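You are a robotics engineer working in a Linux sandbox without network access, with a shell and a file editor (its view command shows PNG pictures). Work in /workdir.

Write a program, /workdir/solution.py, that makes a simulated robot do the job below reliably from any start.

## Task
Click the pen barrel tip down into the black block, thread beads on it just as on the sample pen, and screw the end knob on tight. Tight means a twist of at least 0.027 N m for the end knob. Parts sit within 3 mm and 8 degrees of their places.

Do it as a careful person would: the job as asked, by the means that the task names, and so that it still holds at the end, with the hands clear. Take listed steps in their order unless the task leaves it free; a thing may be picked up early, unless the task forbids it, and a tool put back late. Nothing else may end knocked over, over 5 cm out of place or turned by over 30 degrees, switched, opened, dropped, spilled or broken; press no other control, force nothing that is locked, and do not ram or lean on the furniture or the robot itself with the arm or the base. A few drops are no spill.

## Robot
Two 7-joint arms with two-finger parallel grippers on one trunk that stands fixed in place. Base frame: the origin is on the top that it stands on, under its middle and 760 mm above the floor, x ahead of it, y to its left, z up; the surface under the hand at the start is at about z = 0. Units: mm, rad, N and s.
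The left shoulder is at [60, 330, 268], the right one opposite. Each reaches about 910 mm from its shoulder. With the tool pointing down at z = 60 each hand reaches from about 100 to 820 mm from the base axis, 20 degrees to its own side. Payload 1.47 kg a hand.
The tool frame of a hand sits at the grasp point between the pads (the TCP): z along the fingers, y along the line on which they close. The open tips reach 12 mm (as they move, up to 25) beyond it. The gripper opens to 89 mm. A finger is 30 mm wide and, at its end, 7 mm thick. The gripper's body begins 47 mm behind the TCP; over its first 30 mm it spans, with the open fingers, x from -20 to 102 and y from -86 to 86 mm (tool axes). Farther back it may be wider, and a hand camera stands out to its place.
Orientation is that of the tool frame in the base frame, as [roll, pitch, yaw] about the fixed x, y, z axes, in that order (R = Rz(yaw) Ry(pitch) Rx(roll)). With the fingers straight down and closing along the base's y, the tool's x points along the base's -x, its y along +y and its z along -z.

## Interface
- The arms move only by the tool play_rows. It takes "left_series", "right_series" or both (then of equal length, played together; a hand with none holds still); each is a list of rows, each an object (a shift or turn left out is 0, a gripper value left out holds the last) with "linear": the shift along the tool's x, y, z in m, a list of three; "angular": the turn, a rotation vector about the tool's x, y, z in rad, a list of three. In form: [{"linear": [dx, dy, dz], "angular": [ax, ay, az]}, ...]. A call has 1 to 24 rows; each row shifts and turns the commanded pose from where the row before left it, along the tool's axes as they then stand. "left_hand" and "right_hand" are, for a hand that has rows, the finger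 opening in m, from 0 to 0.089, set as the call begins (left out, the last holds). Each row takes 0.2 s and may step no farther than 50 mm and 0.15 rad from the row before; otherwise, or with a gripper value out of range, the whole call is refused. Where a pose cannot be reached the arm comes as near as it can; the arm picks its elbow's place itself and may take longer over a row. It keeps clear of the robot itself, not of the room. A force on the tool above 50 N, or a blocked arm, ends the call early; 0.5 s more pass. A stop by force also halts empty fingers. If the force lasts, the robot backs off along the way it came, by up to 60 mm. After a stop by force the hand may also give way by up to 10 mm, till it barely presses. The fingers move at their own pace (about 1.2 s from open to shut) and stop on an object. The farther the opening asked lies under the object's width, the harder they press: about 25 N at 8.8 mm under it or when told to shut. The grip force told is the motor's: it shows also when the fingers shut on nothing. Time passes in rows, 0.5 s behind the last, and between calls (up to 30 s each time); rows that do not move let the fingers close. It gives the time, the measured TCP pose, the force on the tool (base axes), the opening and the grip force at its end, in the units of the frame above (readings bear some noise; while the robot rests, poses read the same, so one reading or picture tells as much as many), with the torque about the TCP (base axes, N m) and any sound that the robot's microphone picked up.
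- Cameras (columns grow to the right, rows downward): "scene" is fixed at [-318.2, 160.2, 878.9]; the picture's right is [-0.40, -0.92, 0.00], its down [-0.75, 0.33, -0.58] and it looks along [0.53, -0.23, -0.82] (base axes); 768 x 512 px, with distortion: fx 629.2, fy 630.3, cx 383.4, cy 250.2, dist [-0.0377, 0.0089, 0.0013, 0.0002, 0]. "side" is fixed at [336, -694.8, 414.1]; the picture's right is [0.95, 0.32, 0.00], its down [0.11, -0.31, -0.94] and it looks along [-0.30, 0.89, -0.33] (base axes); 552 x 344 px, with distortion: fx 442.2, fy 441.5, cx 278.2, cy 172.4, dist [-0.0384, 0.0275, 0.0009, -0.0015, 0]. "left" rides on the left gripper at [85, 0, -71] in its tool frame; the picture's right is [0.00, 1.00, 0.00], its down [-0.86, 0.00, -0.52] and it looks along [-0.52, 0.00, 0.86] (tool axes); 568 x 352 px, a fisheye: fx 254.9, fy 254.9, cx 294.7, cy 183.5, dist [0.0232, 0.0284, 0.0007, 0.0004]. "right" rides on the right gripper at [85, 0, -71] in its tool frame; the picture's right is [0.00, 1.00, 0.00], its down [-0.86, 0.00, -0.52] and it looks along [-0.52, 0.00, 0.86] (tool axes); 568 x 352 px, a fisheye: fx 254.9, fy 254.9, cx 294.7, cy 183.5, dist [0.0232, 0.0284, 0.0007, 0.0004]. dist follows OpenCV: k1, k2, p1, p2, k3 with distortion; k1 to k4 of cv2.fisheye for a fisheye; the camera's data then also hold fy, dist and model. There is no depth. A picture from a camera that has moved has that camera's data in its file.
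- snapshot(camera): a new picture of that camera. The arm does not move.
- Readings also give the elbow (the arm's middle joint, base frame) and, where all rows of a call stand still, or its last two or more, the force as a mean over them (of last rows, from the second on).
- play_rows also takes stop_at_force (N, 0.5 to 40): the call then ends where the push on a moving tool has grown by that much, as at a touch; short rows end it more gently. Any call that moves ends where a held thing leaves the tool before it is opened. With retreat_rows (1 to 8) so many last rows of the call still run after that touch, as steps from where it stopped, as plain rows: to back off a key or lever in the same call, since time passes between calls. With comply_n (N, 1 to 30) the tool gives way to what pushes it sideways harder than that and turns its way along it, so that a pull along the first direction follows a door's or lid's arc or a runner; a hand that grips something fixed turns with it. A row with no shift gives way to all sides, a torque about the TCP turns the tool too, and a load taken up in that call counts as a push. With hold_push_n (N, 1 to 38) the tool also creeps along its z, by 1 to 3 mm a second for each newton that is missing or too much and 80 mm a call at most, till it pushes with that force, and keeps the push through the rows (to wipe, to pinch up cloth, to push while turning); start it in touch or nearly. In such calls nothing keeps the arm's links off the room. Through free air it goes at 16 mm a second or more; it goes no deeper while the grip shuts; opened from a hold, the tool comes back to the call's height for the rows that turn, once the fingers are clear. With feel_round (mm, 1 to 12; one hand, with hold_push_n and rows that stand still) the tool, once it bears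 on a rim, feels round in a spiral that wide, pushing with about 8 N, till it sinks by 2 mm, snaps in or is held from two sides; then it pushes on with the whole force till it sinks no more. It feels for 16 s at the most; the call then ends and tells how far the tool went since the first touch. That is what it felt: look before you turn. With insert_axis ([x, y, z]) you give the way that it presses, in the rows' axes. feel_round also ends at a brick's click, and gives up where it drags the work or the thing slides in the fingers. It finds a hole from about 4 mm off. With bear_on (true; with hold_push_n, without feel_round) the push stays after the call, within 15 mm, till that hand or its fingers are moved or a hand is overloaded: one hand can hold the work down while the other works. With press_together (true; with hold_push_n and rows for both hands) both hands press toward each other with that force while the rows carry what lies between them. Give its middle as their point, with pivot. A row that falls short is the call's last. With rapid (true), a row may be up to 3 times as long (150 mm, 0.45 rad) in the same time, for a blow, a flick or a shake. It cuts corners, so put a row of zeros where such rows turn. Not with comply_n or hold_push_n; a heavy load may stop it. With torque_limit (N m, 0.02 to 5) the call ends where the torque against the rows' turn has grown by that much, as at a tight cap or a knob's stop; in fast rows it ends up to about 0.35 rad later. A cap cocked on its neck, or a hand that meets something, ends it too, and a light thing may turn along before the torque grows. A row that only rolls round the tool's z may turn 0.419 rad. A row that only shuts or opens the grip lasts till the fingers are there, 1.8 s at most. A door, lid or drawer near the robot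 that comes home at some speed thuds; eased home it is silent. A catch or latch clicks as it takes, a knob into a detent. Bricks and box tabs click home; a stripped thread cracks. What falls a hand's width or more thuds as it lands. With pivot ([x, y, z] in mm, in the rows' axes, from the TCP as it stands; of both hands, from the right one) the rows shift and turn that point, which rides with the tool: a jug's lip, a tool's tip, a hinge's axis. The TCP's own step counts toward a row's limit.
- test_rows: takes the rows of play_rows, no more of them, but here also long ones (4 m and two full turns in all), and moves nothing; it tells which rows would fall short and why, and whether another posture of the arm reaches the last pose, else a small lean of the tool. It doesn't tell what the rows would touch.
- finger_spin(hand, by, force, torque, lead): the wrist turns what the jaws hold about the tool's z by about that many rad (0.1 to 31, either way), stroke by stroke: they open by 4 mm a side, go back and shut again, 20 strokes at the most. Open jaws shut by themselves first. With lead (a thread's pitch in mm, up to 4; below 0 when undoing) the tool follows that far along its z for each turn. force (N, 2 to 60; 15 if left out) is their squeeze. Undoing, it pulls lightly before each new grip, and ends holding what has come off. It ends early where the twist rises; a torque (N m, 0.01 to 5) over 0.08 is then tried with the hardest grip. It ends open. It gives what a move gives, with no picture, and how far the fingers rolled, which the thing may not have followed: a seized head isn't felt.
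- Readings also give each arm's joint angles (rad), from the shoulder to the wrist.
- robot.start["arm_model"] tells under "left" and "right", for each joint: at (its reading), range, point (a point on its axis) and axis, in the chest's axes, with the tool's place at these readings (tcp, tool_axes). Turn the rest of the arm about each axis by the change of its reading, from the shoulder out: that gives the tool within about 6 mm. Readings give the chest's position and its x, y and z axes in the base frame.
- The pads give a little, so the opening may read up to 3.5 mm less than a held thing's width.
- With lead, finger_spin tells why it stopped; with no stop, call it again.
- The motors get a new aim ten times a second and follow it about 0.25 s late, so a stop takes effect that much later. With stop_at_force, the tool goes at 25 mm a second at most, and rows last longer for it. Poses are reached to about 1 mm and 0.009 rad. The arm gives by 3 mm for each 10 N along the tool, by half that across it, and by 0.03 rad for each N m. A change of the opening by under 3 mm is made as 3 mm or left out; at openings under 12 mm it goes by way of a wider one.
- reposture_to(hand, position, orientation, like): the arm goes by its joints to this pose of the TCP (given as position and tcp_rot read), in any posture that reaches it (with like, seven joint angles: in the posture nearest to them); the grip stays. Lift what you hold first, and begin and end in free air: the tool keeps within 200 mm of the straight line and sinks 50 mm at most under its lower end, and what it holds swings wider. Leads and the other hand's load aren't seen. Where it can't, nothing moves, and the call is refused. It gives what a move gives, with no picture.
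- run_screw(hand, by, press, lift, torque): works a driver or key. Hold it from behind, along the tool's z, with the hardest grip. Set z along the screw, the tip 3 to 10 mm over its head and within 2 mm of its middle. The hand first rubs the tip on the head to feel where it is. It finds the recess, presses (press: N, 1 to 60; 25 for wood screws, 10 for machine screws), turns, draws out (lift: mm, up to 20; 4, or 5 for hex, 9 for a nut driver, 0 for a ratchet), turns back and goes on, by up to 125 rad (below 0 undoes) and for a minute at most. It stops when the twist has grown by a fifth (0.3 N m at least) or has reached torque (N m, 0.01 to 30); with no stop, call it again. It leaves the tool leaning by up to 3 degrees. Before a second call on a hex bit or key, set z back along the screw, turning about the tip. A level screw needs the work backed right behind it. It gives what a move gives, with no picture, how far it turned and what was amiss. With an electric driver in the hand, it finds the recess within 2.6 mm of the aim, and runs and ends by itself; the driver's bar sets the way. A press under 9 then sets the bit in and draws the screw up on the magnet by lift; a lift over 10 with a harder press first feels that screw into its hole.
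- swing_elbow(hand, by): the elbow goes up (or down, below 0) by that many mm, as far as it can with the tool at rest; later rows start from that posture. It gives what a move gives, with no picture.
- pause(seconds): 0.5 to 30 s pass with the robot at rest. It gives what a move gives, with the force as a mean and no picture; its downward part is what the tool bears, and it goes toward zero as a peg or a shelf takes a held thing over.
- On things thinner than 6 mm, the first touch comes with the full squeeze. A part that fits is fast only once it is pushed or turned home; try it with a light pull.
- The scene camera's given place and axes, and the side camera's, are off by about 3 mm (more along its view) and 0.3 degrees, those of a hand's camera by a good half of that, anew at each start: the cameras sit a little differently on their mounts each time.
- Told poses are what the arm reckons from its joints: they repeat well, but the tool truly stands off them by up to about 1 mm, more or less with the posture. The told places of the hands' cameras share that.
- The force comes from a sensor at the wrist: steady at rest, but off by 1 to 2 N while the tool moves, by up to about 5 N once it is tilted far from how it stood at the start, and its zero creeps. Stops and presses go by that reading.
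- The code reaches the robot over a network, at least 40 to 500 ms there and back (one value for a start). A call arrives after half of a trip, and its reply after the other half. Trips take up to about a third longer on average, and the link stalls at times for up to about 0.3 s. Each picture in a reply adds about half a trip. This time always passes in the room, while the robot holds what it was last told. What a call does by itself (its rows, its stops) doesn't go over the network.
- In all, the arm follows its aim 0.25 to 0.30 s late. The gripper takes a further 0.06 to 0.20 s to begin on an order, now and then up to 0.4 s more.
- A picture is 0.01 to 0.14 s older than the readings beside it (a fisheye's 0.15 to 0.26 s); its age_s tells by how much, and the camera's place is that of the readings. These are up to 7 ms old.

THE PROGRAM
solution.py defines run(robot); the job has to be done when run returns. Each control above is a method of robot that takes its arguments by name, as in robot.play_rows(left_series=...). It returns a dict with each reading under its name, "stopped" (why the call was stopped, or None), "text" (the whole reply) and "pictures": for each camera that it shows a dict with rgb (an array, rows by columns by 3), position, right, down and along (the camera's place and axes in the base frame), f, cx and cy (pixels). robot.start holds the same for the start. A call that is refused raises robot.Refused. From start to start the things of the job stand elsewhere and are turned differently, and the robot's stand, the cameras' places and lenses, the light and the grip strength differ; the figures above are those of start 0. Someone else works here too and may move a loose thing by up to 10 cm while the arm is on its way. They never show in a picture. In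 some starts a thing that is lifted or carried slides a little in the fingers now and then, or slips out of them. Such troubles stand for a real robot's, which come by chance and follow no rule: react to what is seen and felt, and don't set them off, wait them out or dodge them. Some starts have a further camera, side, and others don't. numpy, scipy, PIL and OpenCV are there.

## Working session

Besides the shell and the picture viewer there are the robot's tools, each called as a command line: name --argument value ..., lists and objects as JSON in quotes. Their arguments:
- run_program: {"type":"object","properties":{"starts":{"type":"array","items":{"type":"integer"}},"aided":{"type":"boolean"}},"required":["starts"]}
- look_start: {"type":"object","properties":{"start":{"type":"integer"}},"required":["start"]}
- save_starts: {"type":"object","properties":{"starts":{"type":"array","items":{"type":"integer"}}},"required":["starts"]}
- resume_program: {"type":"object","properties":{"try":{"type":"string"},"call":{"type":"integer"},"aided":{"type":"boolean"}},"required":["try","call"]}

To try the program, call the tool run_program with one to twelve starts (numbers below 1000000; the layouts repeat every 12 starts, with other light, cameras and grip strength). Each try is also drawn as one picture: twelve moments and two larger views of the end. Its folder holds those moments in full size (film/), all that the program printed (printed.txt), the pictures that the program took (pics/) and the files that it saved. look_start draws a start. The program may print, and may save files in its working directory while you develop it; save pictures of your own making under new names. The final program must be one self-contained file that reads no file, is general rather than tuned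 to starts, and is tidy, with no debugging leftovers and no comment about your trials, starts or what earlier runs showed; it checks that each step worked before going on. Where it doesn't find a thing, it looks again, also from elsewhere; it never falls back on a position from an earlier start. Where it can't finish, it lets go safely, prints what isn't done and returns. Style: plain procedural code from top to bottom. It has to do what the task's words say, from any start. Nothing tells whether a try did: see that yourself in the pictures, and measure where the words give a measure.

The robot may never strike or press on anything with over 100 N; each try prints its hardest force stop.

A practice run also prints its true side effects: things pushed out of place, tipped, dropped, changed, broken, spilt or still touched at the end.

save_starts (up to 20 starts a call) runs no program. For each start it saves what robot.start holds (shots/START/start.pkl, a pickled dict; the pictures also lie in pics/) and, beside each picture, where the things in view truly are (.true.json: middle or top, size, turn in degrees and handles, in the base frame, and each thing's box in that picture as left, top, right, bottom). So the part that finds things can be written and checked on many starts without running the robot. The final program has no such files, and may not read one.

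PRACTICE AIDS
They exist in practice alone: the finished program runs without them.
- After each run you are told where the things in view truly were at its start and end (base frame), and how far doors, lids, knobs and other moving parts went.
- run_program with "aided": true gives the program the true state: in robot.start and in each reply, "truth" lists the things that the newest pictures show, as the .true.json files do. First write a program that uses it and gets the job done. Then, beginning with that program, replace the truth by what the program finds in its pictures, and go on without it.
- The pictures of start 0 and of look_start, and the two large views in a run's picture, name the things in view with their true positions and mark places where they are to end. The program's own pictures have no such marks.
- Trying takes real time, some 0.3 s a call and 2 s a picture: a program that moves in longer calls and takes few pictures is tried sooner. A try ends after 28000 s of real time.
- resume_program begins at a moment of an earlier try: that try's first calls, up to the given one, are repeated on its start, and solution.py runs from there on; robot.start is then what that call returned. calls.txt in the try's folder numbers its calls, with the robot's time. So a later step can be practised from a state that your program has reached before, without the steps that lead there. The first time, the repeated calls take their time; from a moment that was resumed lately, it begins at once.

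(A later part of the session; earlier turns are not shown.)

```bash
cd /workdir && sed -n 420,900p solution.py
```

```text
def open_fingers(robot, hand, opening):
    LOAD.pop(hand, None)
    set_fingers(robot, hand, opening)


def holds(hand):
    return hand in LOAD


# ---------------------------------------------------------------- pictures

MOUNT = {}  # hand: place and axes of its camera in the tool frame


def make_view(picture, place, axes, mount, opening=89.0):
    """A hand camera's picture, in Lab colours, with the camera's pose."""
    rgb = np.asarray(picture["rgb"], np.float32) / 255
    return {"lab": cv2.cvtColor(rgb, cv2.COLOR_RGB2Lab), "eye": place + axes @ mount[0], "axes": axes @ mount[1],
            "focus": np.array([picture["f"], picture["fy"]]), "middle": np.array([picture["cx"], picture["cy"]]),
            "dist": picture["dist"], "gap": opening}


def project(view, points):
    d = (points - view["eye"]) @ view["axes"]
    out = np.maximum(np.hypot(d[..., 0], d[..., 1]), 1e-9)
    angle = np.arctan2(out, d[..., 2])
    return d[..., :2] * (angle * np.polyval([*view["dist"][::-1], 1], angle ** 2) / out)[..., None] * view["focus"] + view["middle"]


def colours(view, pixels):
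    """Lab colours at pixel places of any shape."""
    flat = np.asarray(pixels, np.float32).reshape(-1, 2)
    padded = np.pad(flat, ((0, -len(flat) % 1024), (0, 0))).reshape(-1, 1024, 2)
    found = cv2.remap(view["lab"], padded, None, cv2.INTER_LINEAR, borderMode=cv2.BORDER_REPLICATE)
    return found.reshape(-1, 3)[:len(flat)].reshape(np.shape(pixels)[:-1] + (3,))


def unit(v):
    return v / np.maximum(np.linalg.norm(v, axis=-1, keepdims=True), 1e-9)


def signed_root(values):
    return np.sign(values) * np.sqrt(np.abs(values))


def changes(view, points, along, reach=1.0):
    """How the colour changes across an outline (from its right to its left) and along it, at each of its points."""
    at = project(view, points)
    step = reach * unit(project(view, points + 0.05 * along) - at)
    return [colours(view, at + d) - colours(view, at - d) for d in (step[..., ::-1] * [1, -1], step)]


def edge(view, points, along, reach=1.0):
    """How plainly an edge of any colour follows an outline."""
    across, lengthwise = (np.sqrt(np.linalg.norm(c, axis=-1)) for c in changes(view, points, along, reach))
    return (across - lengthwise).mean(-1)


def dark_edge(view, points, along, reach=1.0):
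    """How plainly an outline has something dark to its right."""
    return signed_root(changes(view, points, along, reach)[0][..., 0]).mean(-1)


def lines(segments, spacing):
    """Points along straight segments, and their directions."""
    points, along = [], []
    for a, b in np.asarray(segments, float):
        length = np.linalg.norm(b - a)
        count = max(int(length / spacing), 1)
        points.append(a + np.outer((np.arange(count) + 0.5) / count, b - a))
        along.append(np.tile((b - a) / length, (count, 1)))
    return np.concatenate(points), np.concatenate(along)


def search(rate, start, span, step, rounds=3):
    """The best values within span of start, by ever finer grids, and their rating; rate takes rows of values."""
    best, span, step = (np.array(v, float) for v in np.broadcast_arrays(start, span, step))
    for _ in range(rounds + 1):
        ranges = [b + d * np.arange(-round(s / d), round(s / d) + 1) for b, s, d in zip(best, span, step)]
        tries = np.stack(np.meshgrid(*ranges, indexing="ij"), -1).reshape(-1, len(best))
        ratings = np.concatenate([rate(tries[k:k + 1500]) for k in range(0, len(tries), 1500)])
        best, span, step = tries[ratings.argmax()], np.minimum(span, step), step / 2
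    return best, ratings.max()


# The outline of one wide open finger as its hand's camera sees it, in the tool frame.
FINGER_OUTLINE = np.array([
    [[15, 46.4, 10.7], [15, 52.0, 10.6]], [[15, 52.0, 11.3], [15, 52.2, -5.1]], [[10, 56.8, -1.5], [10, 56.9, -24.7]],
    [[-13.1, 44.4, 10.3], [13.5, 44.4, 10.4]], [[-14.1, 44.4, -24.2], [-14.1, 44.4, 8.7]],
    [[8, 65.3, -35.4], [8, 73.5, -43.6]]])


def find_mount(picture, place, axes):
    """Where a hand's camera truly sits, from the outline of the open fingers in its picture; and how clear that is."""
    told = (np.array(picture["position"]) - place) @ axes
    turn = Rotation.from_matrix(axes.T @ np.array([picture[k] for k in ("right", "down", "along")]).T).as_matrix()
    view = make_view(picture, np.zeros(3), np.eye(3), (told, turn))
    points, along = lines(np.concatenate([FINGER_OUTLINE, FINGER_OUTLINE[:, ::-1] * [1, -1, 1]]), 1.5)
    offset, rating = search(lambda offsets: dark_edge(view, points - offsets[:, None], along), np.zeros(3), 7, 1, 4)
    return (told + offset, turn), rating


# ---------------------------------------------------------------- seeing the small parts

# Radius and height of rings round each part, from its lower to its upper face.
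PROFILE = {"round": np.array([[5.4, -5.5], [6.6, -4], [7.4, -2], [7.7, 0], [7.4, 2], [6.6, 4], [5.4, 5.5]]),
           "spacer": np.array([[5.5, -2.75], [6.4, -1.2], [6.4, 1.2], [5.5, 2.75]]),
           "knob": np.array([[6.3, -6.5], [6.3, 4], [4.3, 6.5]])}
HALF = {kind: rings[-1, 1] for kind, rings in PROFILE.items()}
WIDTH = {kind: 2 * rings[:, 0].max() for kind, rings in PROFILE.items()}
BORE = 2.35
MAT_TOP = 6.0
WORST_MISFIT = 3.0


def circle(radius, axis, count=24):
    """Points of a circle about an axis, and its directions; seen from the axis' end, the inside is to the right."""
    u = unit(np.cross(axis, [0.48, 0.6, 0.64]))
    angles = np.linspace(0, 2 * np.pi, count, endpoint=False)[:, None]
    out = np.cos(angles) * u + np.sin(angles) * np.cross(u, axis)
    return radius * out, np.cross(out, axis)


def silhouette(kind, axis, to_eye, count=36):
    """The outline of a part about its middle, seen from a direction."""
    out, _ = circle(1, to_eye, 90)
    rise = out @ axis
    level = out - np.outer(rise, axis)
    radius, height = PROFILE[kind].T
    ring = np.argmax(np.outer(np.linalg.norm(level, axis=1), radius) + np.outer(rise, height), 1)
    corners = unit(level) * radius[ring, None] + np.outer(height[ring], axis)
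    corners = np.vstack([corners, corners[:1]])
    steps = np.diff(corners, axis=0)
    run = np.r_[0, np.cumsum(np.linalg.norm(steps - np.outer(steps @ to_eye, to_eye), axis=1))]
    points = np.stack([np.interp(np.arange(count) * run[-1] / count, run, corners[:, k]) for k in range(3)], 1)
    return points, unit(np.roll(points, -1, 0) - np.roll(points, 1, 0))


def part_rating(view, kind, middles, axis):
    """How plainly a part's outline, the rim of its near face and its bore show, for parts at these middles."""
    to_eye = unit(view["eye"] - middles.mean(0))
    upper = axis @ to_eye > 0
    points, along = silhouette(kind, axis, to_eye)
    outline = edge(view, middles[:, None] + points, along)
    radius, height = PROFILE[kind][-1 if upper else 0]
    faces = middles[:, None] + height * axis
    points, along = circle(1, axis)
    rim = edge(view, faces + points * radius, along)
    bore = rim if kind == "knob" and upper else edge(view, faces + points * BORE, along)
    return (2 * outline + rim + bore) / 4


def closed_outline(view, kind, middle, axis):
    """How plainly the faintest stretches of a part's outline show; corners and edges of larger things fail this."""
    points, along = silhouette(kind, axis, unit(view["eye"] - middle))
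    steps = edge(view, (middle + points)[:, None], along[:, None])
    return np.percentile(ndimage.uniform_filter1d(steps, 5, mode="wrap"), [10, 25]).mean()


def fit_part(views, kind, guess, span, axis=UP, plane=np.eye(3)[:2]):
    """The middle of a part within span of a guess, in the plane of two directions; and how plainly it shows."""
    step = min(np.linalg.norm(view["eye"] - guess) / view["focus"][0] for view in views)
    offset, rating = search(lambda offsets: np.mean([part_rating(view, kind, guess + offsets @ plane, axis) for view in views], 0),
                            [0, 0], span, step)
    return guess + offset @ plane, rating


def rest_height(kind, axis):
    """How high the middle of a part lies over its floor."""
    radius, height = PROFILE[kind].T
    return np.max(radius * np.hypot(axis[0], axis[1]) - height * axis[2])


def tilted(tilt, toward):
    return np.sin(np.radians(tilt)) * heading(toward) + np.cos(np.radians(tilt)) * UP


def tint(lab):
    """A colour in terms that change little with the strength of the light."""
    lab = np.median(np.reshape(lab, (-1, 3)), 0)
    return np.array([20 * np.log(lab[0] + 16), *(100 * lab[1:] / (lab[0] + 16))])


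def part_tint(views, middle):
    found = []
    for view in views:
        to_eye = unit(view["eye"] - middle)
        found.append(colours(view, project(view, middle + np.vstack([circle(r, to_eye, 16)[0] for r in (3, 4, 5)]))))
    return tint(found)


def roundness(view, points):
    """How plainly edges run round each place of a level 1 mm grid, at the distance of a part's outline."""
    lab = colours(view, project(view, points))
    slope = np.gradient(lab, axis=0) + 1j * np.gradient(lab, axis=1)
    grain = (slope ** 2).sum(-1) / ((np.abs(slope) ** 2).sum(-1) + 1) ** 0.75
    offsets = np.arange(-9, 10)[:, None] + 1j * np.arange(-9, 10)
    ring = (np.abs(offsets) > 1) & (np.abs(offsets) < 8.5)
    kernel = ring * offsets ** 2 / np.maximum(np.abs(offsets), 1) ** 2 / ring.sum()
    return cv2.filter2D(grain.real, -1, kernel.real) + cv2.filter2D(grain.imag, -1, kernel.imag)


# ---------------------------------------------------------------- seeing the sample, the block and the barrel

BLOCK_HALF, BLOCK_TOP = 35.0, 48.0
STAND_HALF = np.array([30.0, 40.0, 24.0])
MAT_HALF = np.array([83.0, 63.0, 3.0])
SHOULDER, STACK_TOP, ROD_TOP = 97.5, 175.5, 181.0  # heights on a pen that stands in its holder


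def lattice(xs, ys, z):
    """Points of a level grid, indexed by x and y."""
    return np.stack(np.meshgrid(xs, ys, [z], indexing="ij"), -1)[:, :, 0].astype(float)


def in_sight(view, points):
    """Whether points fall into the part of the picture that the gripper leaves free."""
    u, v = np.moveaxis(project(view, points) - view["middle"], -1, 0)
    columns = view["lab"].shape[1]
    between = np.abs(u) < (view["gap"] / 2 - 3) * 1.75
    beside = np.abs(u) > view["gap"] * 1.3 + 35
    free = (v < 18) | (between & (v < 140)) | (beside & (v < 85))
    return free & (v > 4 - view["middle"][1]) & (np.abs(u + view["middle"][0] - columns / 2) < columns / 2 - 4) & (np.hypot(u, v) < 280)


def peaks(ratings, size, count):
    """Indices of the highest local maxima."""
    tops = np.argwhere(ratings == ndimage.maximum_filter(ratings, size))
    return [tuple(i) for i in tops[np.argsort(-ratings[tuple(tops.T)])][:count]]


def upright_pen_rating(views, feet, top):
    """How much a column over each foot stands out, and in the same colours, in the views that show it."""
    points = feet[:, None] + np.outer(np.linspace(55, top - 2, 24), UP)
    middles, contrasts = [], []
    for view in views:
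        across = unit(np.cross(points - view["eye"], UP))
        left, a, b, right = (colours(view, project(view, points + across * d)) for d in (-11, -3.5, 3.5, 11))
        middles.append((a + b) / 2)
        contrasts.append(np.sqrt(np.minimum(np.linalg.norm(a - left, axis=-1), np.linalg.norm(b - right, axis=-1))))
    sights = [in_sight(view, points) for view in views]
    pairs = [(np.minimum(contrasts[i], contrasts[k]) - 0.5 * np.sqrt(np.linalg.norm(middles[i] - middles[k], axis=-1)),
              sights[i] & sights[k]) for i in range(len(views)) for k in range(i)]
    return (sum(rating * both for rating, both in pairs) / np.maximum(sum(both for _, both in pairs), 1)).mean(-1)


def find_upright_pen(views, top, apart_from=(0, 0, 0)):
    """The foot of an upright pen that is thick up to a height, and how plainly it shows."""
    feet = lattice(np.arange(-20, 400, 4), np.arange(-280, 280, 4), 0).reshape(-1, 3)
    feet = feet[(trunk_distance(feet + 100 * UP) > 30) & (np.linalg.norm(feet - apart_from, axis=1) > 50)]
    ratings = np.concatenate([upright_pen_rating(views, feet[k:k + 2000], top) for k in range(0, len(feet), 2000)])
    foot = feet[ratings.argmax()]
    offset, rating = search(lambda x: upright_pen_rating(views, foot + x @ np.eye(3)[:2], top), [0, 0], 4, 1, 1)
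    return foot + [*offset, 0], rating


def placed(points, poses):
    """Points turned about z and shifted, for rows of x, y, z and yaw."""
    turns = Rotation.from_euler("z", poses[:, 3:], degrees=True).as_matrix()
    return np.einsum("nab,mb->nma", turns, points) + poses[:, None, :3]


def rectangle(half):
    """The sides of a level rectangle, clockwise."""
    corners = np.array([[1, 1, 0], [1, -1, 0], [-1, -1, 0], [-1, 1, 0], [1, 1, 0]]) * half
    return list(zip(corners, corners[1:]))


def fit_stand(views, foot):
    """The box of the stand that holds the sample at a foot."""
    points, along = lines(np.add(rectangle(STAND_HALF), STAND_HALF * UP), 8)

    def rate(poses):
        outline, turned = placed(points, poses), placed(along, poses * [0, 0, 0, 1])
        return np.mean([edge(view, outline, turned, 1.5) for view in views], 0)

    best, _ = search(rate, [*foot[:2], STAND_HALF[2], 0], [2, 2, 0, 90], [2, 2, 1, 5])
    return best[:3], STAND_HALF + [0.5, 0.5, 0], best[3]


def hole_contrast(view, middles):
    points, along = circle(6.5, UP)
    return dark_edge(view, middles[:, None] + points, along, 1.5)


def fit_block(views, guess, span):
    """The middle of the block's top and its yaw, and how plainly its dark silhouette and its hole show."""
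    points, along = lines(rectangle([BLOCK_HALF, BLOCK_HALF, 0]), 8)

    def rate(poses):
        outline, turned = placed(points, poses), placed(along, poses * [0, 0, 0, 1])
        square = 0
        for view in views:
            facing = np.sum((view["eye"] - outline) * np.cross(UP, turned), -1, keepdims=True) > 0
            square += dark_edge(view, outline - facing * BLOCK_TOP * UP, turned, 1.5) / len(views)
        hole = np.mean([hole_contrast(view, poses[:, :3]) for view in views], 0)
        return square + np.maximum(np.minimum(hole, 2 * square), 0)

    best, rating = search(rate, [*guess[:2], BLOCK_TOP, 0], [span, span, 0, 45], [2, 2, 1, 5])
    return best[:3], best[3], rating


def hole_corner(view, top, yaw):
    """The azimuth of a corner of the six-sided hole, which points at one of the block's sides."""
    angles = np.arange(0, 360, 5)
    rim = top + np.multiply.outer(np.arange(5.5, 8.1, 0.5), [heading(yaw + angle) for angle in angles])
    light = colours(view, project(view, rim))[..., 0].mean(0)
    return yaw if light @ np.cos(np.radians(6 * angles)) < 0 else yaw + 90


def find_block(views):
    points = lattice(np.arange(0, 380, 2), np.arange(-280, 280, 2), BLOCK_TOP)
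    out = 2 * np.hypot(*np.mgrid[-15:16, -15:16])
    hole, top = out <= 4, (out >= 10) & (out <= 30)
    guesses = []
    for view in views:
        light = np.log(colours(view, project(view, points))[..., 0] + 8)
        inner, mean = (cv2.filter2D(light, -1, k / k.sum()) for k in (hole, top))
        spread = np.sqrt(np.maximum(cv2.filter2D(light ** 2, -1, top / top.sum()) - mean ** 2, 0))
        ratings = mean - inner - 2 * spread - np.maximum(mean - 4, 0)
        guesses += [points[i] for i in peaks(ratings - 9 * (~in_sight(view, points) | (trunk_distance(points) < 25)), 15, 5)]
    fits = [fit_block([view for view in views if in_sight(view, guess)] or views, guess, 4) for guess in guesses]
    return max(fits, key=lambda fit: fit[2])


def fit_mat(views, guess, span):
    """The middle of the bead board's top and its yaw, as x, y, z, yaw; and how plainly its grey felt ends at its outline."""
    points, along = lines(rectangle(MAT_HALF - 2), 10)

    def rate(poses):
        outline, turned = placed(points, poses), placed(along, poses * [0, 0, 0, 1])
        steps = [signed_root(changes(view, outline, turned, 2)[0][..., 2]) for view in views]
        sights = [in_sight(view, outline) for view in views]
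        return (np.sum(np.multiply(steps, sights), 0) / np.maximum(np.sum(sights, 0), 1)).mean(-1)

    return search(rate, guess, span, [4, 4, 1, 5])


def find_mat(views):
    points = lattice(np.arange(-150, 380, 4), np.arange(-330, 330, 4), MAT_TOP)
    grey = seen = 0
    for view in views:
        lab, sight = colours(view, project(view, points)), in_sight(view, points)
        even = np.linalg.norm(np.gradient(lab, axis=(0, 1)), axis=(0, -1)) < 6
        grey += sight * even * (np.hypot(lab[..., 1], lab[..., 2]) < 0.27 * (lab[..., 0] + 16)) * (lab[..., 0] > 33)
        seen += sight
    share = (grey / np.maximum(seen, 1)) ** 2 * (trunk_distance(points) > 0)
    fits = [fit_mat(views, [*points[i], 0], [16, 16, 0, 90]) for i in peaks(ndimage.gaussian_filter(share, 10), 15, 3)]
    return max(fits, key=lambda fit: fit[1])


ROD = 1.5  # radius of the barrel's rod


def fit_rod_tip(view, guess, span, bare):
    """The middle of the upright rod's end, at the guess' height, and how plainly it shows; bare is the rod's free length."""
    side = ROD * unit(np.cross(guess - view["eye"], UP))
    disc = circle(ROD - 0.15, UP, 16)
    shank = lines([[s - UP, s - min(bare, 14) * UP] for s in (side, -side)], 1)
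    beyond = lines([[s + 3.5 * UP, s + 7 * UP] for s in (side, -side)], 1)

    def rate(offsets):
        tips = (guess + offsets @ np.eye(3)[:2])[:, None]
        end, below, above = (edge(view, tips + points, along) for points, along in (disc, shank, beyond))
        return 0.5 * end + 0.5 * below - 0.3 * np.maximum(above, 0)

    offset, rating = search(rate, [0, 0], span, 0.4)
    return guess + [*offset, 0], rating


KNOB_TINT = np.array([82.0, 3.0, 10.0])  # bare steel


def pen_axis(view, foot):
    """The foot of an upright pen, set right across the line of sight by the edges of its barrel."""
    side = unit(np.cross(foot - view["eye"], UP))
    points, along = lines([[foot + d * side + 62 * UP, foot + d * side + 92 * UP] for d in (-6, 6)], 1.5)
    offset, _ = search(lambda x: edge(view, points + x[:, None] * side, along, 1.5), [0], 5, 0.5, 1)
    return foot + offset * side


def read_pen(views, foot, top):
    """The beads of an upright pen, from its barrel up to about a height: a list of (kind, tint)."""
    heights = np.arange(SHOULDER - 2.5, top + 2.6, 0.5)
    ratings, tints = {}, {}
    for kind in ("round", "spacer"):
        levels = np.arange(0.25 - HALF[kind], HALF[kind], 0.5)
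        radii = np.interp(levels, PROFILE[kind][:, 1], PROFILE[kind][:, 0])
        outline, fronts = 0, []
        for view in views:
            middles = (pen_axis(view, foot) + np.outer(heights + HALF[kind], UP))[:, None]
            front = unit((view["eye"] - foot) * [1, 1, 0])
            for turn in (-90, -30, -15, 0, 15, 30, 90):
                points = np.outer(levels, UP) + np.outer(radii, about_z(turn) @ front)
                if abs(turn) == 90:
                    outline += edge(view, middles + points, unit(np.gradient(points, axis=0))) / (2 * len(views))
                else:
                    fronts.append(colours(view, project(view, middles + points)))
        rows = np.median(fronts, 0) * [0.4, 1, 1]
        uneven = np.sqrt(np.linalg.norm(rows - np.median(rows, 1, keepdims=True), axis=-1)).mean(-1)
        ratings[kind] = outline - uneven
        tints[kind] = [tint(patch[:, 2:-2]) for patch in np.swapaxes(fronts, 0, 1)]
    seams = 0
    for view in views:
        front = pen_axis(view, foot) + 6 * unit((view["eye"] - foot) * [1, 1, 0])
        below, above = (colours(view, project(view, front + np.outer(heights + d, UP))) for d in (-1.5, 1.5))
        seams += 2 * (np.sqrt(np.linalg.norm((above - below) * [0.4, 1, 1], axis=-1)) - 4) / len(views)
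    usual = np.percentile(ratings["round"], 60)
    best = [(seam if k <= 10 else -np.inf, []) for k, seam in enumerate(seams)]
    for k in range(len(heights)):
        for kind in ratings:
            for steps in round(4 * HALF[kind]) + np.array([-1, 0, 1]):
                if k + steps < len(heights):
                    rating = best[k][0] + (ratings[kind][k] - usual) * 2 * HALF[kind] + seams[k + steps] - 3
                    if rating > best[k + steps][0]:
                        best[k + steps] = (rating, best[k][1] + [(kind, tints[kind][k])])
    return max(best[-11:], key=lambda entry: entry[0])[1]


# Half of the barrel's outline, as (distance along its axis toward the rod, radius), from the place where it is held.
BARREL_OUTLINE = np.array([[[-51, 3], [-41, 6]], [[-41, 6], [26.5, 6]], [[26.5, 6], [26.5, 2]], [[30, ROD], [108, ROD]]])
BARREL_TIP = 60.5  # from where it is held
ON_REST = 19.5  # the height of its axis while it lies on its rest


def lilac(lab):
    return lab[..., 1] - lab[..., 2]


def fit_barrel(views, guess, span):
    """The place to hold a lying barrel and the azimuth of its rod, as x, y, z, azimuth; and how plainly it shows."""
    halves = [np.insert(BARREL_OUTLINE * [1, sign], 2, 0, axis=2) for sign in (1, -1)]
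    points, along = lines(np.concatenate(halves), 3)
    ends = np.abs(along[:, 1]) > 0.1
    middle = np.outer(np.arange(-36, 24, 4), [1, 0, 0])

    def rate(poses):
        total = 0
        for view in views:
            outline, turned = placed(points, poses), placed(along, poses * [0, 0, 0, 1])
            total += edge(view, outline[:, ~ends], turned[:, ~ends], 1.2) + 0.3 * edge(view, outline[:, ends], turned[:, ends], 1.2)
            body, past, before = (lilac(colours(view, project(view, placed(part, poses)))).mean(-1)
                                  for part in (middle, middle[:2] + [66, 0, 0], middle[:2] + [55, 0, 0]))
            total += np.clip(body, -30, 10) / 40 + np.clip(before - past, 0, 40) / 80
        return total / len(views)

    return search(rate, guess, span, [2, 2, 3.25, 2])


def barrel_heights(place):
    """The heights at which a barrel may lie at a place."""
    return floor_under(place[:3]) + 6, ON_REST


def find_barrel(views):
    fits = []
    points = lattice(np.arange(-150, 380, 2), np.arange(-330, 330, 2), 13)
    for view in views:
        shade = ndimage.gaussian_filter(lilac(colours(view, project(view, points))), 0.7)
        ridge = (shade - ndimage.grey_opening(shade, (13, 13)) > 15) & (shade > 0) & in_sight(view, points)
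        labels, _ = ndimage.label(ndimage.binary_closing(ridge, iterations=2))
        for label in np.flatnonzero(np.bincount(labels.ravel())[1:] > 80) + 1:
            spot = points[labels == label]
            _, spread, axes = np.linalg.svd(spot - spot.mean(0), full_matrices=False)
            length, width = spread[:2] * np.sqrt(12 / len(spot))
            if 40 < length < 100 and width < 22:
                fits += [fit_barrel([view], [*(spot.mean(0) + 8 * way)[:2], 13, azimuth(way)], [6, 6, 0, 4]) + (view,)
                         for way in (axes[0], -axes[0])]
    best = (None, -np.inf)
    for guess, _, view in sorted(fits, key=lambda fit: -fit[1])[:4]:
        seeing = [v for v in views if in_sight(v, guess[:3])]
        for height in barrel_heights(guess):
            place = guess[:3] + (guess[:3] - view["eye"]) * (height - guess[2]) / (guess[2] - view["eye"][2])
            best = max(best, fit_barrel(seeing, [*place, guess[3]], [2, 2, 0, 2]), key=lambda fit: fit[1])
    return best


# ---------------------------------------------------------------- seeing the loose parts
```

```bash
cd /workdir && sed -n 900,1340p solution.py
```

```text
WORK = {}  # what has been found: the sample, the mat, the block, the barrel, the rod's tip and the loose parts
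TUMBLED = [tilted(tilt, toward) for tilt in (50, 90, 130) for toward in range(0, 360, 30)] + [-UP]  # axes of fallen parts
FREE_BEHIND_SAMPLE = 80.0  # farther back the table is full of other things


def solids():
    """The boxes that a loose part may lie on or beside."""
    return [(WORK["mat"][:3] - MAT_HALF * UP, MAT_HALF, WORK["mat"][3]), *ROOM.values()]


def floor_under(points):
    """The height of the table, the mat, the block or the stand under points."""
    level = points * [1, 1, 0]
    return np.max([(box_distance(level + middle * UP, middle, half, yaw) < 0) * 2 * half[2]
                   for middle, half, yaw in solids() if half[2] < 40], 0)


def solid_distance(points):
    return np.min([trunk_distance(points)] + [box_distance(points, *box) for box in ROOM.values()], 0)


def unhidden(view, points):
    """Whether a view shows the points of a grid, with nothing known standing in front of them."""
    coarse = points[::4, ::4, None]
    free = solid_distance(coarse + unit(view["eye"] - coarse) * np.arange(6, 190, 12)[:, None]).min(-1) > 0
    return in_sight(view, points) & np.kron(free, np.ones((4, 4), bool))[:points.shape[0], :points.shape[1]]


def on_felt(points, margin=8):
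    return box_distance(points * [1, 1, 0], WORK["mat"][:3] * [1, 1, 0], MAT_HALF - [margin, margin, 0], WORK["mat"][3]) < 0


def examine(views, foot, span, axes=()):
    """A loose part near a foot: its middle, rating and axis as each kind, upright or along one of some axes; and its tint."""
    fits = {}
    for kind in PROFILE:
        tried = [(*fit_part(views, kind, foot + rest_height(kind, axis) * UP, span, axis), axis)
                 for axis in (UP, *axes) if kind == "knob" or axis[2] > -0.1]
        fits[kind] = max(tried, key=lambda fit: fit[1] + 0.25 * (fit[2][2] == 1))
    kind = max(fits, key=lambda kind: fits[kind][1])
    middle, rating, axis = fits[kind]
    return {"fits": fits, "foot": np.array([*middle[:2], foot[2]]), "rating": rating, "tint": part_tint(views, middle),
            "closed": np.mean([closed_outline(view, kind, middle, axis) for view in views]),
            "laid out": axis[2] == 1 and on_felt(middle)}


def count_near(foot, feet, within=5):
    return sum(np.linalg.norm((foot - other)[:2]) < within for other in feet)


def may_have_fallen(foot):
    return "standing" in WORK and not count_near(foot, WORK["standing"], 12)


def find_parts(views, middle, half=140):
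    """The loose parts within half of a place, in x and y."""
    ratings = 0
    for height in (3, 7):
        points = lattice(middle[0] + np.arange(-half, half), middle[1] + np.arange(-half, half), height)
        points[..., 2] += floor_under(points)
        sights = [unhidden(view, points) for view in views]
        total = sum(roundness(view, points) * sight for view, sight in zip(views, sights))
        ratings = np.maximum(ratings, total / np.maximum(sum(sights), 1.5))
    ratings *= (solid_distance(points) > 4) & (points[..., 0] < WORK["sample"][0] + FREE_BEHIND_SAMPLE)
    parts = []
    for i in peaks(ratings, 13, 22):
        seeing, foot = [view for view, sight in zip(views, sights) if sight[i]], points[i] - 7 * UP
        if seeing and ratings[i] > 0.45:
            part = examine(seeing, foot, 3)
            if may_have_fallen(part["foot"]) and part["closed"] > -0.4:
                part = examine(seeing, foot, 3, TUMBLED)
            if part["rating"] > 0.55 and (part["laid out"] or part["closed"] > 0.1):
                parts.append(part)
    return parts


def misfit(wanted, part):
    """How badly a part matches a wanted (kind, tint)."""
    kind, colour = wanted
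    rating = part["fits"][kind][1]
    return np.linalg.norm(colour - part["tint"]) / 20 + 1.5 * (part["rating"] - rating) + 2 * max(1.4 - rating, 0)


def mistaken(wanted, part):
    """Whether a part taken for a round bead plainly has the colour of another one; the metal parts glare too much to tell."""
    nearest = np.linalg.norm(WORK["colours"] - part["tint"], axis=1).min()
    return wanted[0] == "round" and np.linalg.norm(wanted[1] - part["tint"]) > nearest + 25


def doubt(part):
    """What speaks against a part: that nothing could be taken from its place before, or a broken outline at an odd place."""
    misses = count_near(part["foot"], WORK["misses"])
    return 0.5 * min(misses, 2) if part["laid out"] else 0.5 * misses + 1.5 * max(0.7 - part["closed"], 0)


def match(wanted, parts):
    """For each wanted (kind, tint) the part that is to be it, or None."""
    costs = np.full((len(wanted), len(parts) + len(wanted)), WORST_MISFIT)
    costs[:, :len(parts)] = [[misfit(one, part) + doubt(part) for part in parts] for one in wanted]
    return [parts[k] if k < len(parts) else None for k in linear_sum_assignment(costs)[1]]


# ---------------------------------------------------------------- looking the work over

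def view_of(hand, picture):
    place, axes = pose(hand)
    if gap(hand) > 88:
        MOUNT[hand] = max(MOUNT.get(hand, (None, -np.inf)), find_mount(picture, place, axes), key=lambda fit: fit[1])
    return make_view(picture, place, axes, MOUNT[hand][0], gap(hand))


def look(robot, hand):
    robot.pause(seconds=0.5)
    return view_of(hand, note(robot.snapshot(camera=hand))["pictures"][hand])


def looking_at(target, distance, toward, slant, aside):
    """The tool pose whose camera has a target amid its free view, from an azimuth and slanting off the vertical."""
    axes = tool_axes(toward, slant - 13)
    eye = target + distance * (np.sin(np.radians(slant)) * heading(toward) + np.cos(np.radians(slant)) * UP)
    return eye - axes @ [85, aside, -71], axes


def view_from(robot, hand, target, distance, azimuths, slant, aside=0):
    """Look at a target from the best of some sides, farther off if need be. Gives a list of one view, or of none."""
    for farther in (0, 40, 90):
        poses = [looking_at(target, distance + farther, toward, slant, aside) for toward in azimuths]
        way = go(robot, hand, [[(place + max(290 - place[2], 0) * UP, axes), (place, axes)] for place, axes in poses], least=19)
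        if way:
            move(robot, hand, *way[1])
            view = look(robot, hand)
            move(robot, hand, *way[0])
            return [view]
    return []


def overview(robot, attempt):
    """Views of the whole work place; each attempt takes them from other sides."""
    park(robot, "left")
    set_fingers(robot, "right", 89)
    turn = (0, 15, -15, 7, -7, 22)[attempt % 6]
    sides = [([150, -40, 0], 410, (170, 180, 190), 0), ([120, 20, 0], 470, (-30, -22), 42), ([120, 40, 0], 470, (22, 14), 42)]
    return [view for target, distance, azimuths, slant in sides
            for view in view_from(robot, "right", np.array(target, float), distance, np.add(azimuths, turn), slant)]


def set_block(top, yaw):
    WORK["block"] = (top, yaw)
    ROOM["block"] = (top * [1, 1, 0.5], np.array([BLOCK_HALF, BLOCK_HALF, BLOCK_TOP / 2]), yaw)


def find_layout(robot):
    """Find the sample, the block, the mat and the barrel."""
    ROOM["unseen"] = (np.array([220, 0, 100]), np.array([200, 240, 100]), 0)
    for attempt in range(6):
        views = overview(robot, attempt)
        if len(views) < 2:
            continue
        foot, sample_rating = find_upright_pen(views, STACK_TOP)
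        top, yaw, block_rating = find_block(views)
        mat, mat_rating = find_mat(views)
        if sample_rating > 1.5 and block_rating > 5.5 and mat_rating > 2.4:
            del ROOM["unseen"]
            ROOM["sample"] = (foot + 95 * UP, np.array([8, 8, 95]), 0)
            ROOM["stand"] = fit_stand(views, foot)
            set_block(top, yaw)
            WORK.update(sample=foot, mat=mat, misses=[])
            WORK["barrel"] = find_barrel(views)
            return
    raise Trouble("the sample pen, the block or the mat is not to be seen")


def side_views(robot, foot, attempt):
    """Two views of an upright pen from its side."""
    turn = (0, -25, 20)[attempt % 3]
    return [view for azimuths in ((-50, -40, -30), (0, 10, -10))
            for view in view_from(robot, "right", foot * [1, 1, 0] + 140 * UP, 180, np.add(azimuths, turn), 75)]


def views_round(robot, middle, attempt, distance=240):
    """Views of a place from above and from two sides."""
    turn = 40 * attempt
    views = view_from(robot, "right", middle, distance, np.arange(0, 360, 30) + turn / 4, 0)
    for azimuths in (np.arange(-150, -59, 30) + turn, np.arange(-30, 91, 30) + turn):
        free = [toward for toward in azimuths
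                if solid_distance(middle + np.outer(np.arange(20, 200, 10), tilted(20, toward))).min() > 4]
        views += view_from(robot, "right", middle, distance, free or azimuths, 20)
    return views


def look_closer(robot, part, attempt):
    """A part as seen from near by, if the hand can get there; None if it is then not to be seen."""
    views = views_round(robot, part["foot"], attempt, 160)
    if not views:
        return part
    seen = [other for other in find_parts(views, part["foot"], 20) if count_near(other["foot"], [part["foot"]], 9)]
    return max(seen, key=lambda other: other["rating"], default=None)


def all_on_mat(wanted, parts):
    return all(part and part["laid out"] and misfit(one, part) + doubt(part) < 2
               for one, part in zip(wanted, match(wanted, parts)))


def survey(robot, wanted, attempt):
    """Find the mat anew, and the loose parts. If it lacks some, also look where things slipped, and later farther round."""
    parts, views = [], views_round(robot, WORK["mat"][:3], attempt)
    if views:
        mat, rating = max(fit_mat(views, WORK["mat"], [8, 8, 0, 5]), find_mat(views), key=lambda fit: fit[1])
        if rating > 2.4:
            WORK["mat"] = mat
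        parts = find_parts(views, WORK["mat"])
    places = SLIPS[:-3:-1]
    if attempt > 1:
        places.append((places + [WORK["mat"][:3]])[0] + 130 * heading(137 * attempt))
    for place in places:
        views = [] if all_on_mat(wanted, parts) else views_round(robot, place, attempt)
        parts += find_parts(views, place) if views else []
    WORK["parts"] = []
    for part in sorted(parts, key=lambda part: -part["rating"]):
        if not count_near(part["foot"], [other["foot"] for other in WORK["parts"]], 9):
            WORK["parts"].append(part)


def read_sample(robot):
    """The parts to put on, as (kind, tint) from the barrel up, once the mat is seen to hold them all."""
    for attempt in range(4):
        views = side_views(robot, WORK["sample"], attempt)
        if not views:
            continue
        wanted = read_pen(views, WORK["sample"], STACK_TOP) + [("knob", KNOB_TINT)]
        survey(robot, wanted, attempt)
        found = [part for part in match(wanted, WORK["parts"]) if part]
        if all_on_mat(wanted, found) or len(found) > len(wanted) - attempt:
            WORK["colours"] = [colour for kind, colour in wanted if kind == "round"]
            WORK["standing"] = [part["foot"] for part in WORK["parts"]]
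            WORK["misses"] = 2 * [part["foot"] for part in WORK["parts"] if not any(part is one for one in found)]
            return wanted
    raise Trouble("the loose parts do not match the sample")


# ---------------------------------------------------------------- clicking the barrel into the block

BARREL_OPEN = 25.0
SEAT_DEPTH = 38.0


def barrel_grip(barrel, lean):
    """The tool pose that takes a lying barrel, the camera toward its rod, and where in the tool frame it is then held."""
    lowest = barrel[2] - (10.7 if barrel[2] == ON_REST else 5.2)
    beyond = (barrel[2] - lowest - 15 * np.sin(np.radians(lean))) / np.cos(np.radians(lean))
    axes, held = tool_axes(barrel[3], lean), np.array([0, 0, TIP - beyond])
    return barrel[:3] - axes @ held, axes, held


def barrel_way(robot, barrel):
    """Bring a hand high over the barrel. Gives the hand and its lean."""
    leans = (15, 25, 35, 5) if barrel[2] == ON_REST else (8, 0, 14)
    choices = []
    for hand in ("left", "right"):
        for lean in leans:
            place, axes, _ = barrel_grip(barrel, lean)
            way = [(place + 240 * UP, axes), (place, axes)]
            for score, _, _ in plan(hand, [way], BARREL_OPEN, enough=22, other=(PARK, 89))[:1]:
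                choices.append((min(score, 15) - 0.01 * len(choices), hand, lean, way))
    for score, hand, lean, way in sorted(choices, key=lambda choice: -choice[0])[:3]:
        park(robot, OTHER[hand])
        open_fingers(robot, hand, BARREL_OPEN)
        if go(robot, hand, [way], least=-2):
            return hand, lean
    raise Trouble("no hand gets at the barrel")


def pick_up_barrel(robot, barrel):
    """Look closely at the barrel and take it. Gives the hand, its lean and the held point; None if that fails."""
    hand, lean = barrel_way(robot, barrel)
    high = pose(hand)
    views = [look(robot, hand)]
    move(robot, hand, barrel_grip(barrel, lean)[0] + 70 * UP)
    views.append(look(robot, hand))
    found, rating = max((fit_barrel(views, [*barrel[:2], height, barrel[3]], [10, 10, 0, 6]) for height in barrel_heights(barrel)),
                        key=lambda fit: fit[1])
    if rating > 3 and found[2] == barrel[2]:
        place, axes, held = barrel_grip(found, lean)
        if not settle(robot, hand, place + 15 * UP, axes, stop_at_force=8) and touch_down(robot, hand, 15, 3):
            shift(robot, hand, 3 * UP)
            shift(robot, hand, -2 * UP)
        if arrived(hand, place, axes, within=4):
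            set_fingers(robot, hand, 0)
            if 10 < gap(hand) < 15:
                along = np.arange(-55, 110, 9.0)
                TAKEN[hand] = [(place + rise * UP, axes) for rise in (240, 25, 0)]
                LOAD[hand] = np.c_[held + np.outer(along, heading(found[3]) @ axes), np.where(along < 30, 7, 4)]
            else:
                open_fingers(robot, hand, BARREL_OPEN)
    move(robot, hand, pose(hand)[0] * [1, 1, 0] + high[0] * UP)
    WORK["barrel"] = (found, rating if found[2] != barrel[2] else 0)
    return (hand, lean, held) if holds(hand) else None


def locate_block(robot, hand):
    """Look down at the block, past what the hand holds; if it is not where it was, look for it from farther off."""
    aside = 55 * holds(hand)
    for attempt in range(5):
        guess, azimuths = WORK["block"][0], np.arange(0, 360, 30) + 7 * attempt
        views = view_from(robot, hand, guess, 220, azimuths, 0, aside)
        top, yaw, rating = fit_block(views, guess, 6) if views else (None, 0, 0)
        if rating > 4.2:
            set_block(top, hole_corner(views[0], top, yaw))
            return
        views = [view for slant in (0, 30) for view in view_from(robot, hand, guess, 380, azimuths, slant, aside)]
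        top, yaw, rating = find_block(views) if views else (None, 0, 0)
        if rating > 5.5:
            set_block(top, yaw)
    raise Trouble("the block is not to be seen")


def feed_barrel(robot, hand, mouth):
    """Feed the barrel down from the tool's height mouth, giving way sideways, till it clicks or jams. Gives which, and the depth."""
    rest = force(hand)
    NOW.pop("heard", None)
    for _ in range(30):
        push, depth = force(hand) - rest, mouth - pose(hand)[0][2]
        if "snap" in NOW.get("heard", ""):
            return True, depth
        if push[2] > np.interp(depth, [10, 14, 23, 26], [6, 14, 14, 26]) or depth > SEAT_DEPTH + 12 or not holds(hand):
            break
        if shift(robot, hand, push * [0.15, 0.15, 0] - 2.5 * UP):
            break
    return depth > SEAT_DEPTH - 3 and push[2] > 26, depth


def stand_barrel(robot, hand, lean, held):
    """Turn the barrel tip down, its corners in line with those of the hole, and click it in. Tells whether that worked."""
    top, corner = WORK["block"]
    by_corners = gap(hand) > 12
    ways = []
    for toward in corner + 30 * by_corners + np.arange(0, 360, 60):
        stops = [(200, 0), (30, 0), (-16, -24), (-SEAT_DEPTH, -24), (-SEAT_DEPTH, 24)]
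        turned = [(rise, tool_axes(toward + twist, lean - 90)) for rise, twist in stops]
        ways.append([(top + (BARREL_TIP + rise) * UP - axes @ held, axes) for rise, axes in turned])
    way = go(robot, hand, ways, spare=("block",), least=8) or go(robot, hand, [way[:2] for way in ways], least=8)
    if not way or not holds(hand):
        return False
    (place, axes), clicked = way[1], False
    settle(robot, hand, place, axes)
    view = look(robot, hand)
    offset, rating = search(lambda x: hole_contrast(view, top + x @ np.eye(3)[:2]), [0, 0], 6, 1)
    if rating > 2.4 and holds(hand) and by_corners == (gap(hand) > 12):
        move(robot, hand, place + [*offset / 2, -26], axes)
        for twist in (0, 12, -12, 24, -24):
            if twist:
                shift(robot, hand, 6 * UP)
                turned = about_z(twist) @ axes
                move(robot, hand, pose(hand)[0] + (pose(hand)[1] - turned) @ held, turned)
            clicked, depth = feed_barrel(robot, hand, place[2] - 30)
            if clicked or not 12 < depth < 25 or not holds(hand):
                break
    if clicked:
        shift(robot, hand, -4 * UP, stop_at_force=12)
    if clicked or not holds(hand):
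        open_fingers(robot, hand, 30)
        shift(robot, hand, -60 * unit(pose(hand)[1][:, 2] * [1, 1, 0]))
    shift(robot, hand, (way[0][0][2] - pose(hand)[0][2]) * UP)
    return clicked


def seat_barrel(robot):
    locate_block(robot, "right")
    for attempt in range(6):
        barrel, rating = WORK["barrel"]
        grip = pick_up_barrel(robot, barrel) if rating > 2.4 else None
        for _ in range(4):
            if grip and holds(grip[0]):
                if stand_barrel(robot, *grip):
                    set_pen(WORK["block"][0] * [1, 1, 0] + ROD_TOP * UP)
                    return
                locate_block(robot, grip[0])
        if LOAD:
            break
        if WORK["barrel"][1] <= 2.4:
            WORK["barrel"] = find_barrel(overview(robot, attempt))
    raise Trouble("the barrel does not go into the block")


# ---------------------------------------------------------------- picking up the small parts

PART_OPEN = 23.0
BERTH = 10.5  # how far the fingers keep from the middle of another part, if they can
GAPS = {"round": (14.0, 17.0), "spacer": (10.5, 13.9), "knob": (10.5, 13.9)}
AROUND = np.arange(0, 360, 15)
# Grips, as the hand's lean and the tool x at which the part stands between the finger tips.
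UPRIGHT_GRIPS = {"round": [(0, 3), (0, -9), (0, 9)], "spacer": [(0, 3), (0, -8), (0, 8)], "knob": [(0, 0)]}
LEANING_GRIPS = [(0, -11.5), (12, 12), (20, 13), (0, 11.5), (-20, -13), (28, 13.5), (-35, -14), (-45, -15)]
LEANS = (-55, 28)  # as far as the hand can lean with its finger tips on the mat


def way_down(foot, toward, lean, ahead):
    """Poses high over a standing part, near it, and round it with the finger tips on its floor."""
    axes = tool_axes(toward, lean)
    place = foot + (15 * abs(axes[2, 0]) + ahead * axes[2, 0]) * UP - axes @ [ahead, 0, TIP]
    aside = lean * heading(toward)
    return [(place + 250 * UP + 2 * aside, axes), (place + 25 * UP + 0.6 * aside, axes), (place, axes)]


def fingers_fit(place, axes, floor, others, openings=(PART_OPEN, 12)):
    """Whether the fingers at these openings keep clear of what rises from the floor, and of others, given as (foot, radius)."""
    balls = np.vstack([hand_balls(opening) for opening in openings])
    points = place + balls[:, :3] @ axes.T
    room = [post_distance(points, foot, radius, foot[2] + 15) for foot, radius in others]
    room += [box_distance(points, *box) - 0.5 for box in solids() if 2 * box[1][2] > floor + 3]
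    return (np.array(room) > balls[:, 3]).all()


def ways_down(foot, grip, others, azimuths=AROUND):
    ways = [way_down(foot, toward, *grip) for toward in azimuths]
    return [way for way in ways if fingers_fit(*way[-1], foot[2], others)]


def underfoot(foot):
    """The things that the finger tips have to touch at a foot."""
    return ("block", "stand") if foot[2] > MAT_TOP else ()


def best_score(hand, ways, spare=(), opening=PART_OPEN):
    """The room on the best of some ways once the other arm is parked."""
    return max((score for score, _, _ in plan(hand, ways, opening, spare, other=(PARK, 89))), default=-np.inf)


def free_spots(kind, others):
    """A few places on the mat, the roomiest first, where an upright right hand can take a part."""
    mat = WORK["mat"]
    spots = lattice(*(np.linspace(15 - half, half - 15, 11) for half in MAT_HALF[:2]), 0).reshape(-1, 3)
    room = (MAT_HALF[:2] - np.abs(spots[:, :2])).min(1) + 10
    spots = spots @ about_z(mat[3]).T + mat[:3]
    room = np.min([room] + [np.linalg.norm(spots - part["foot"], axis=1) for part in WORK["parts"]], 0)
    found = []
    for k in np.argsort(-room):
        if room[k] > 22 and len(found) < 4 and all(np.linalg.norm(spots[k] - spot) > 20 for spot in found):
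            if best_score("right", ways_down(spots[k], UPRIGHT_GRIPS[kind][0], others)) > 20:
```

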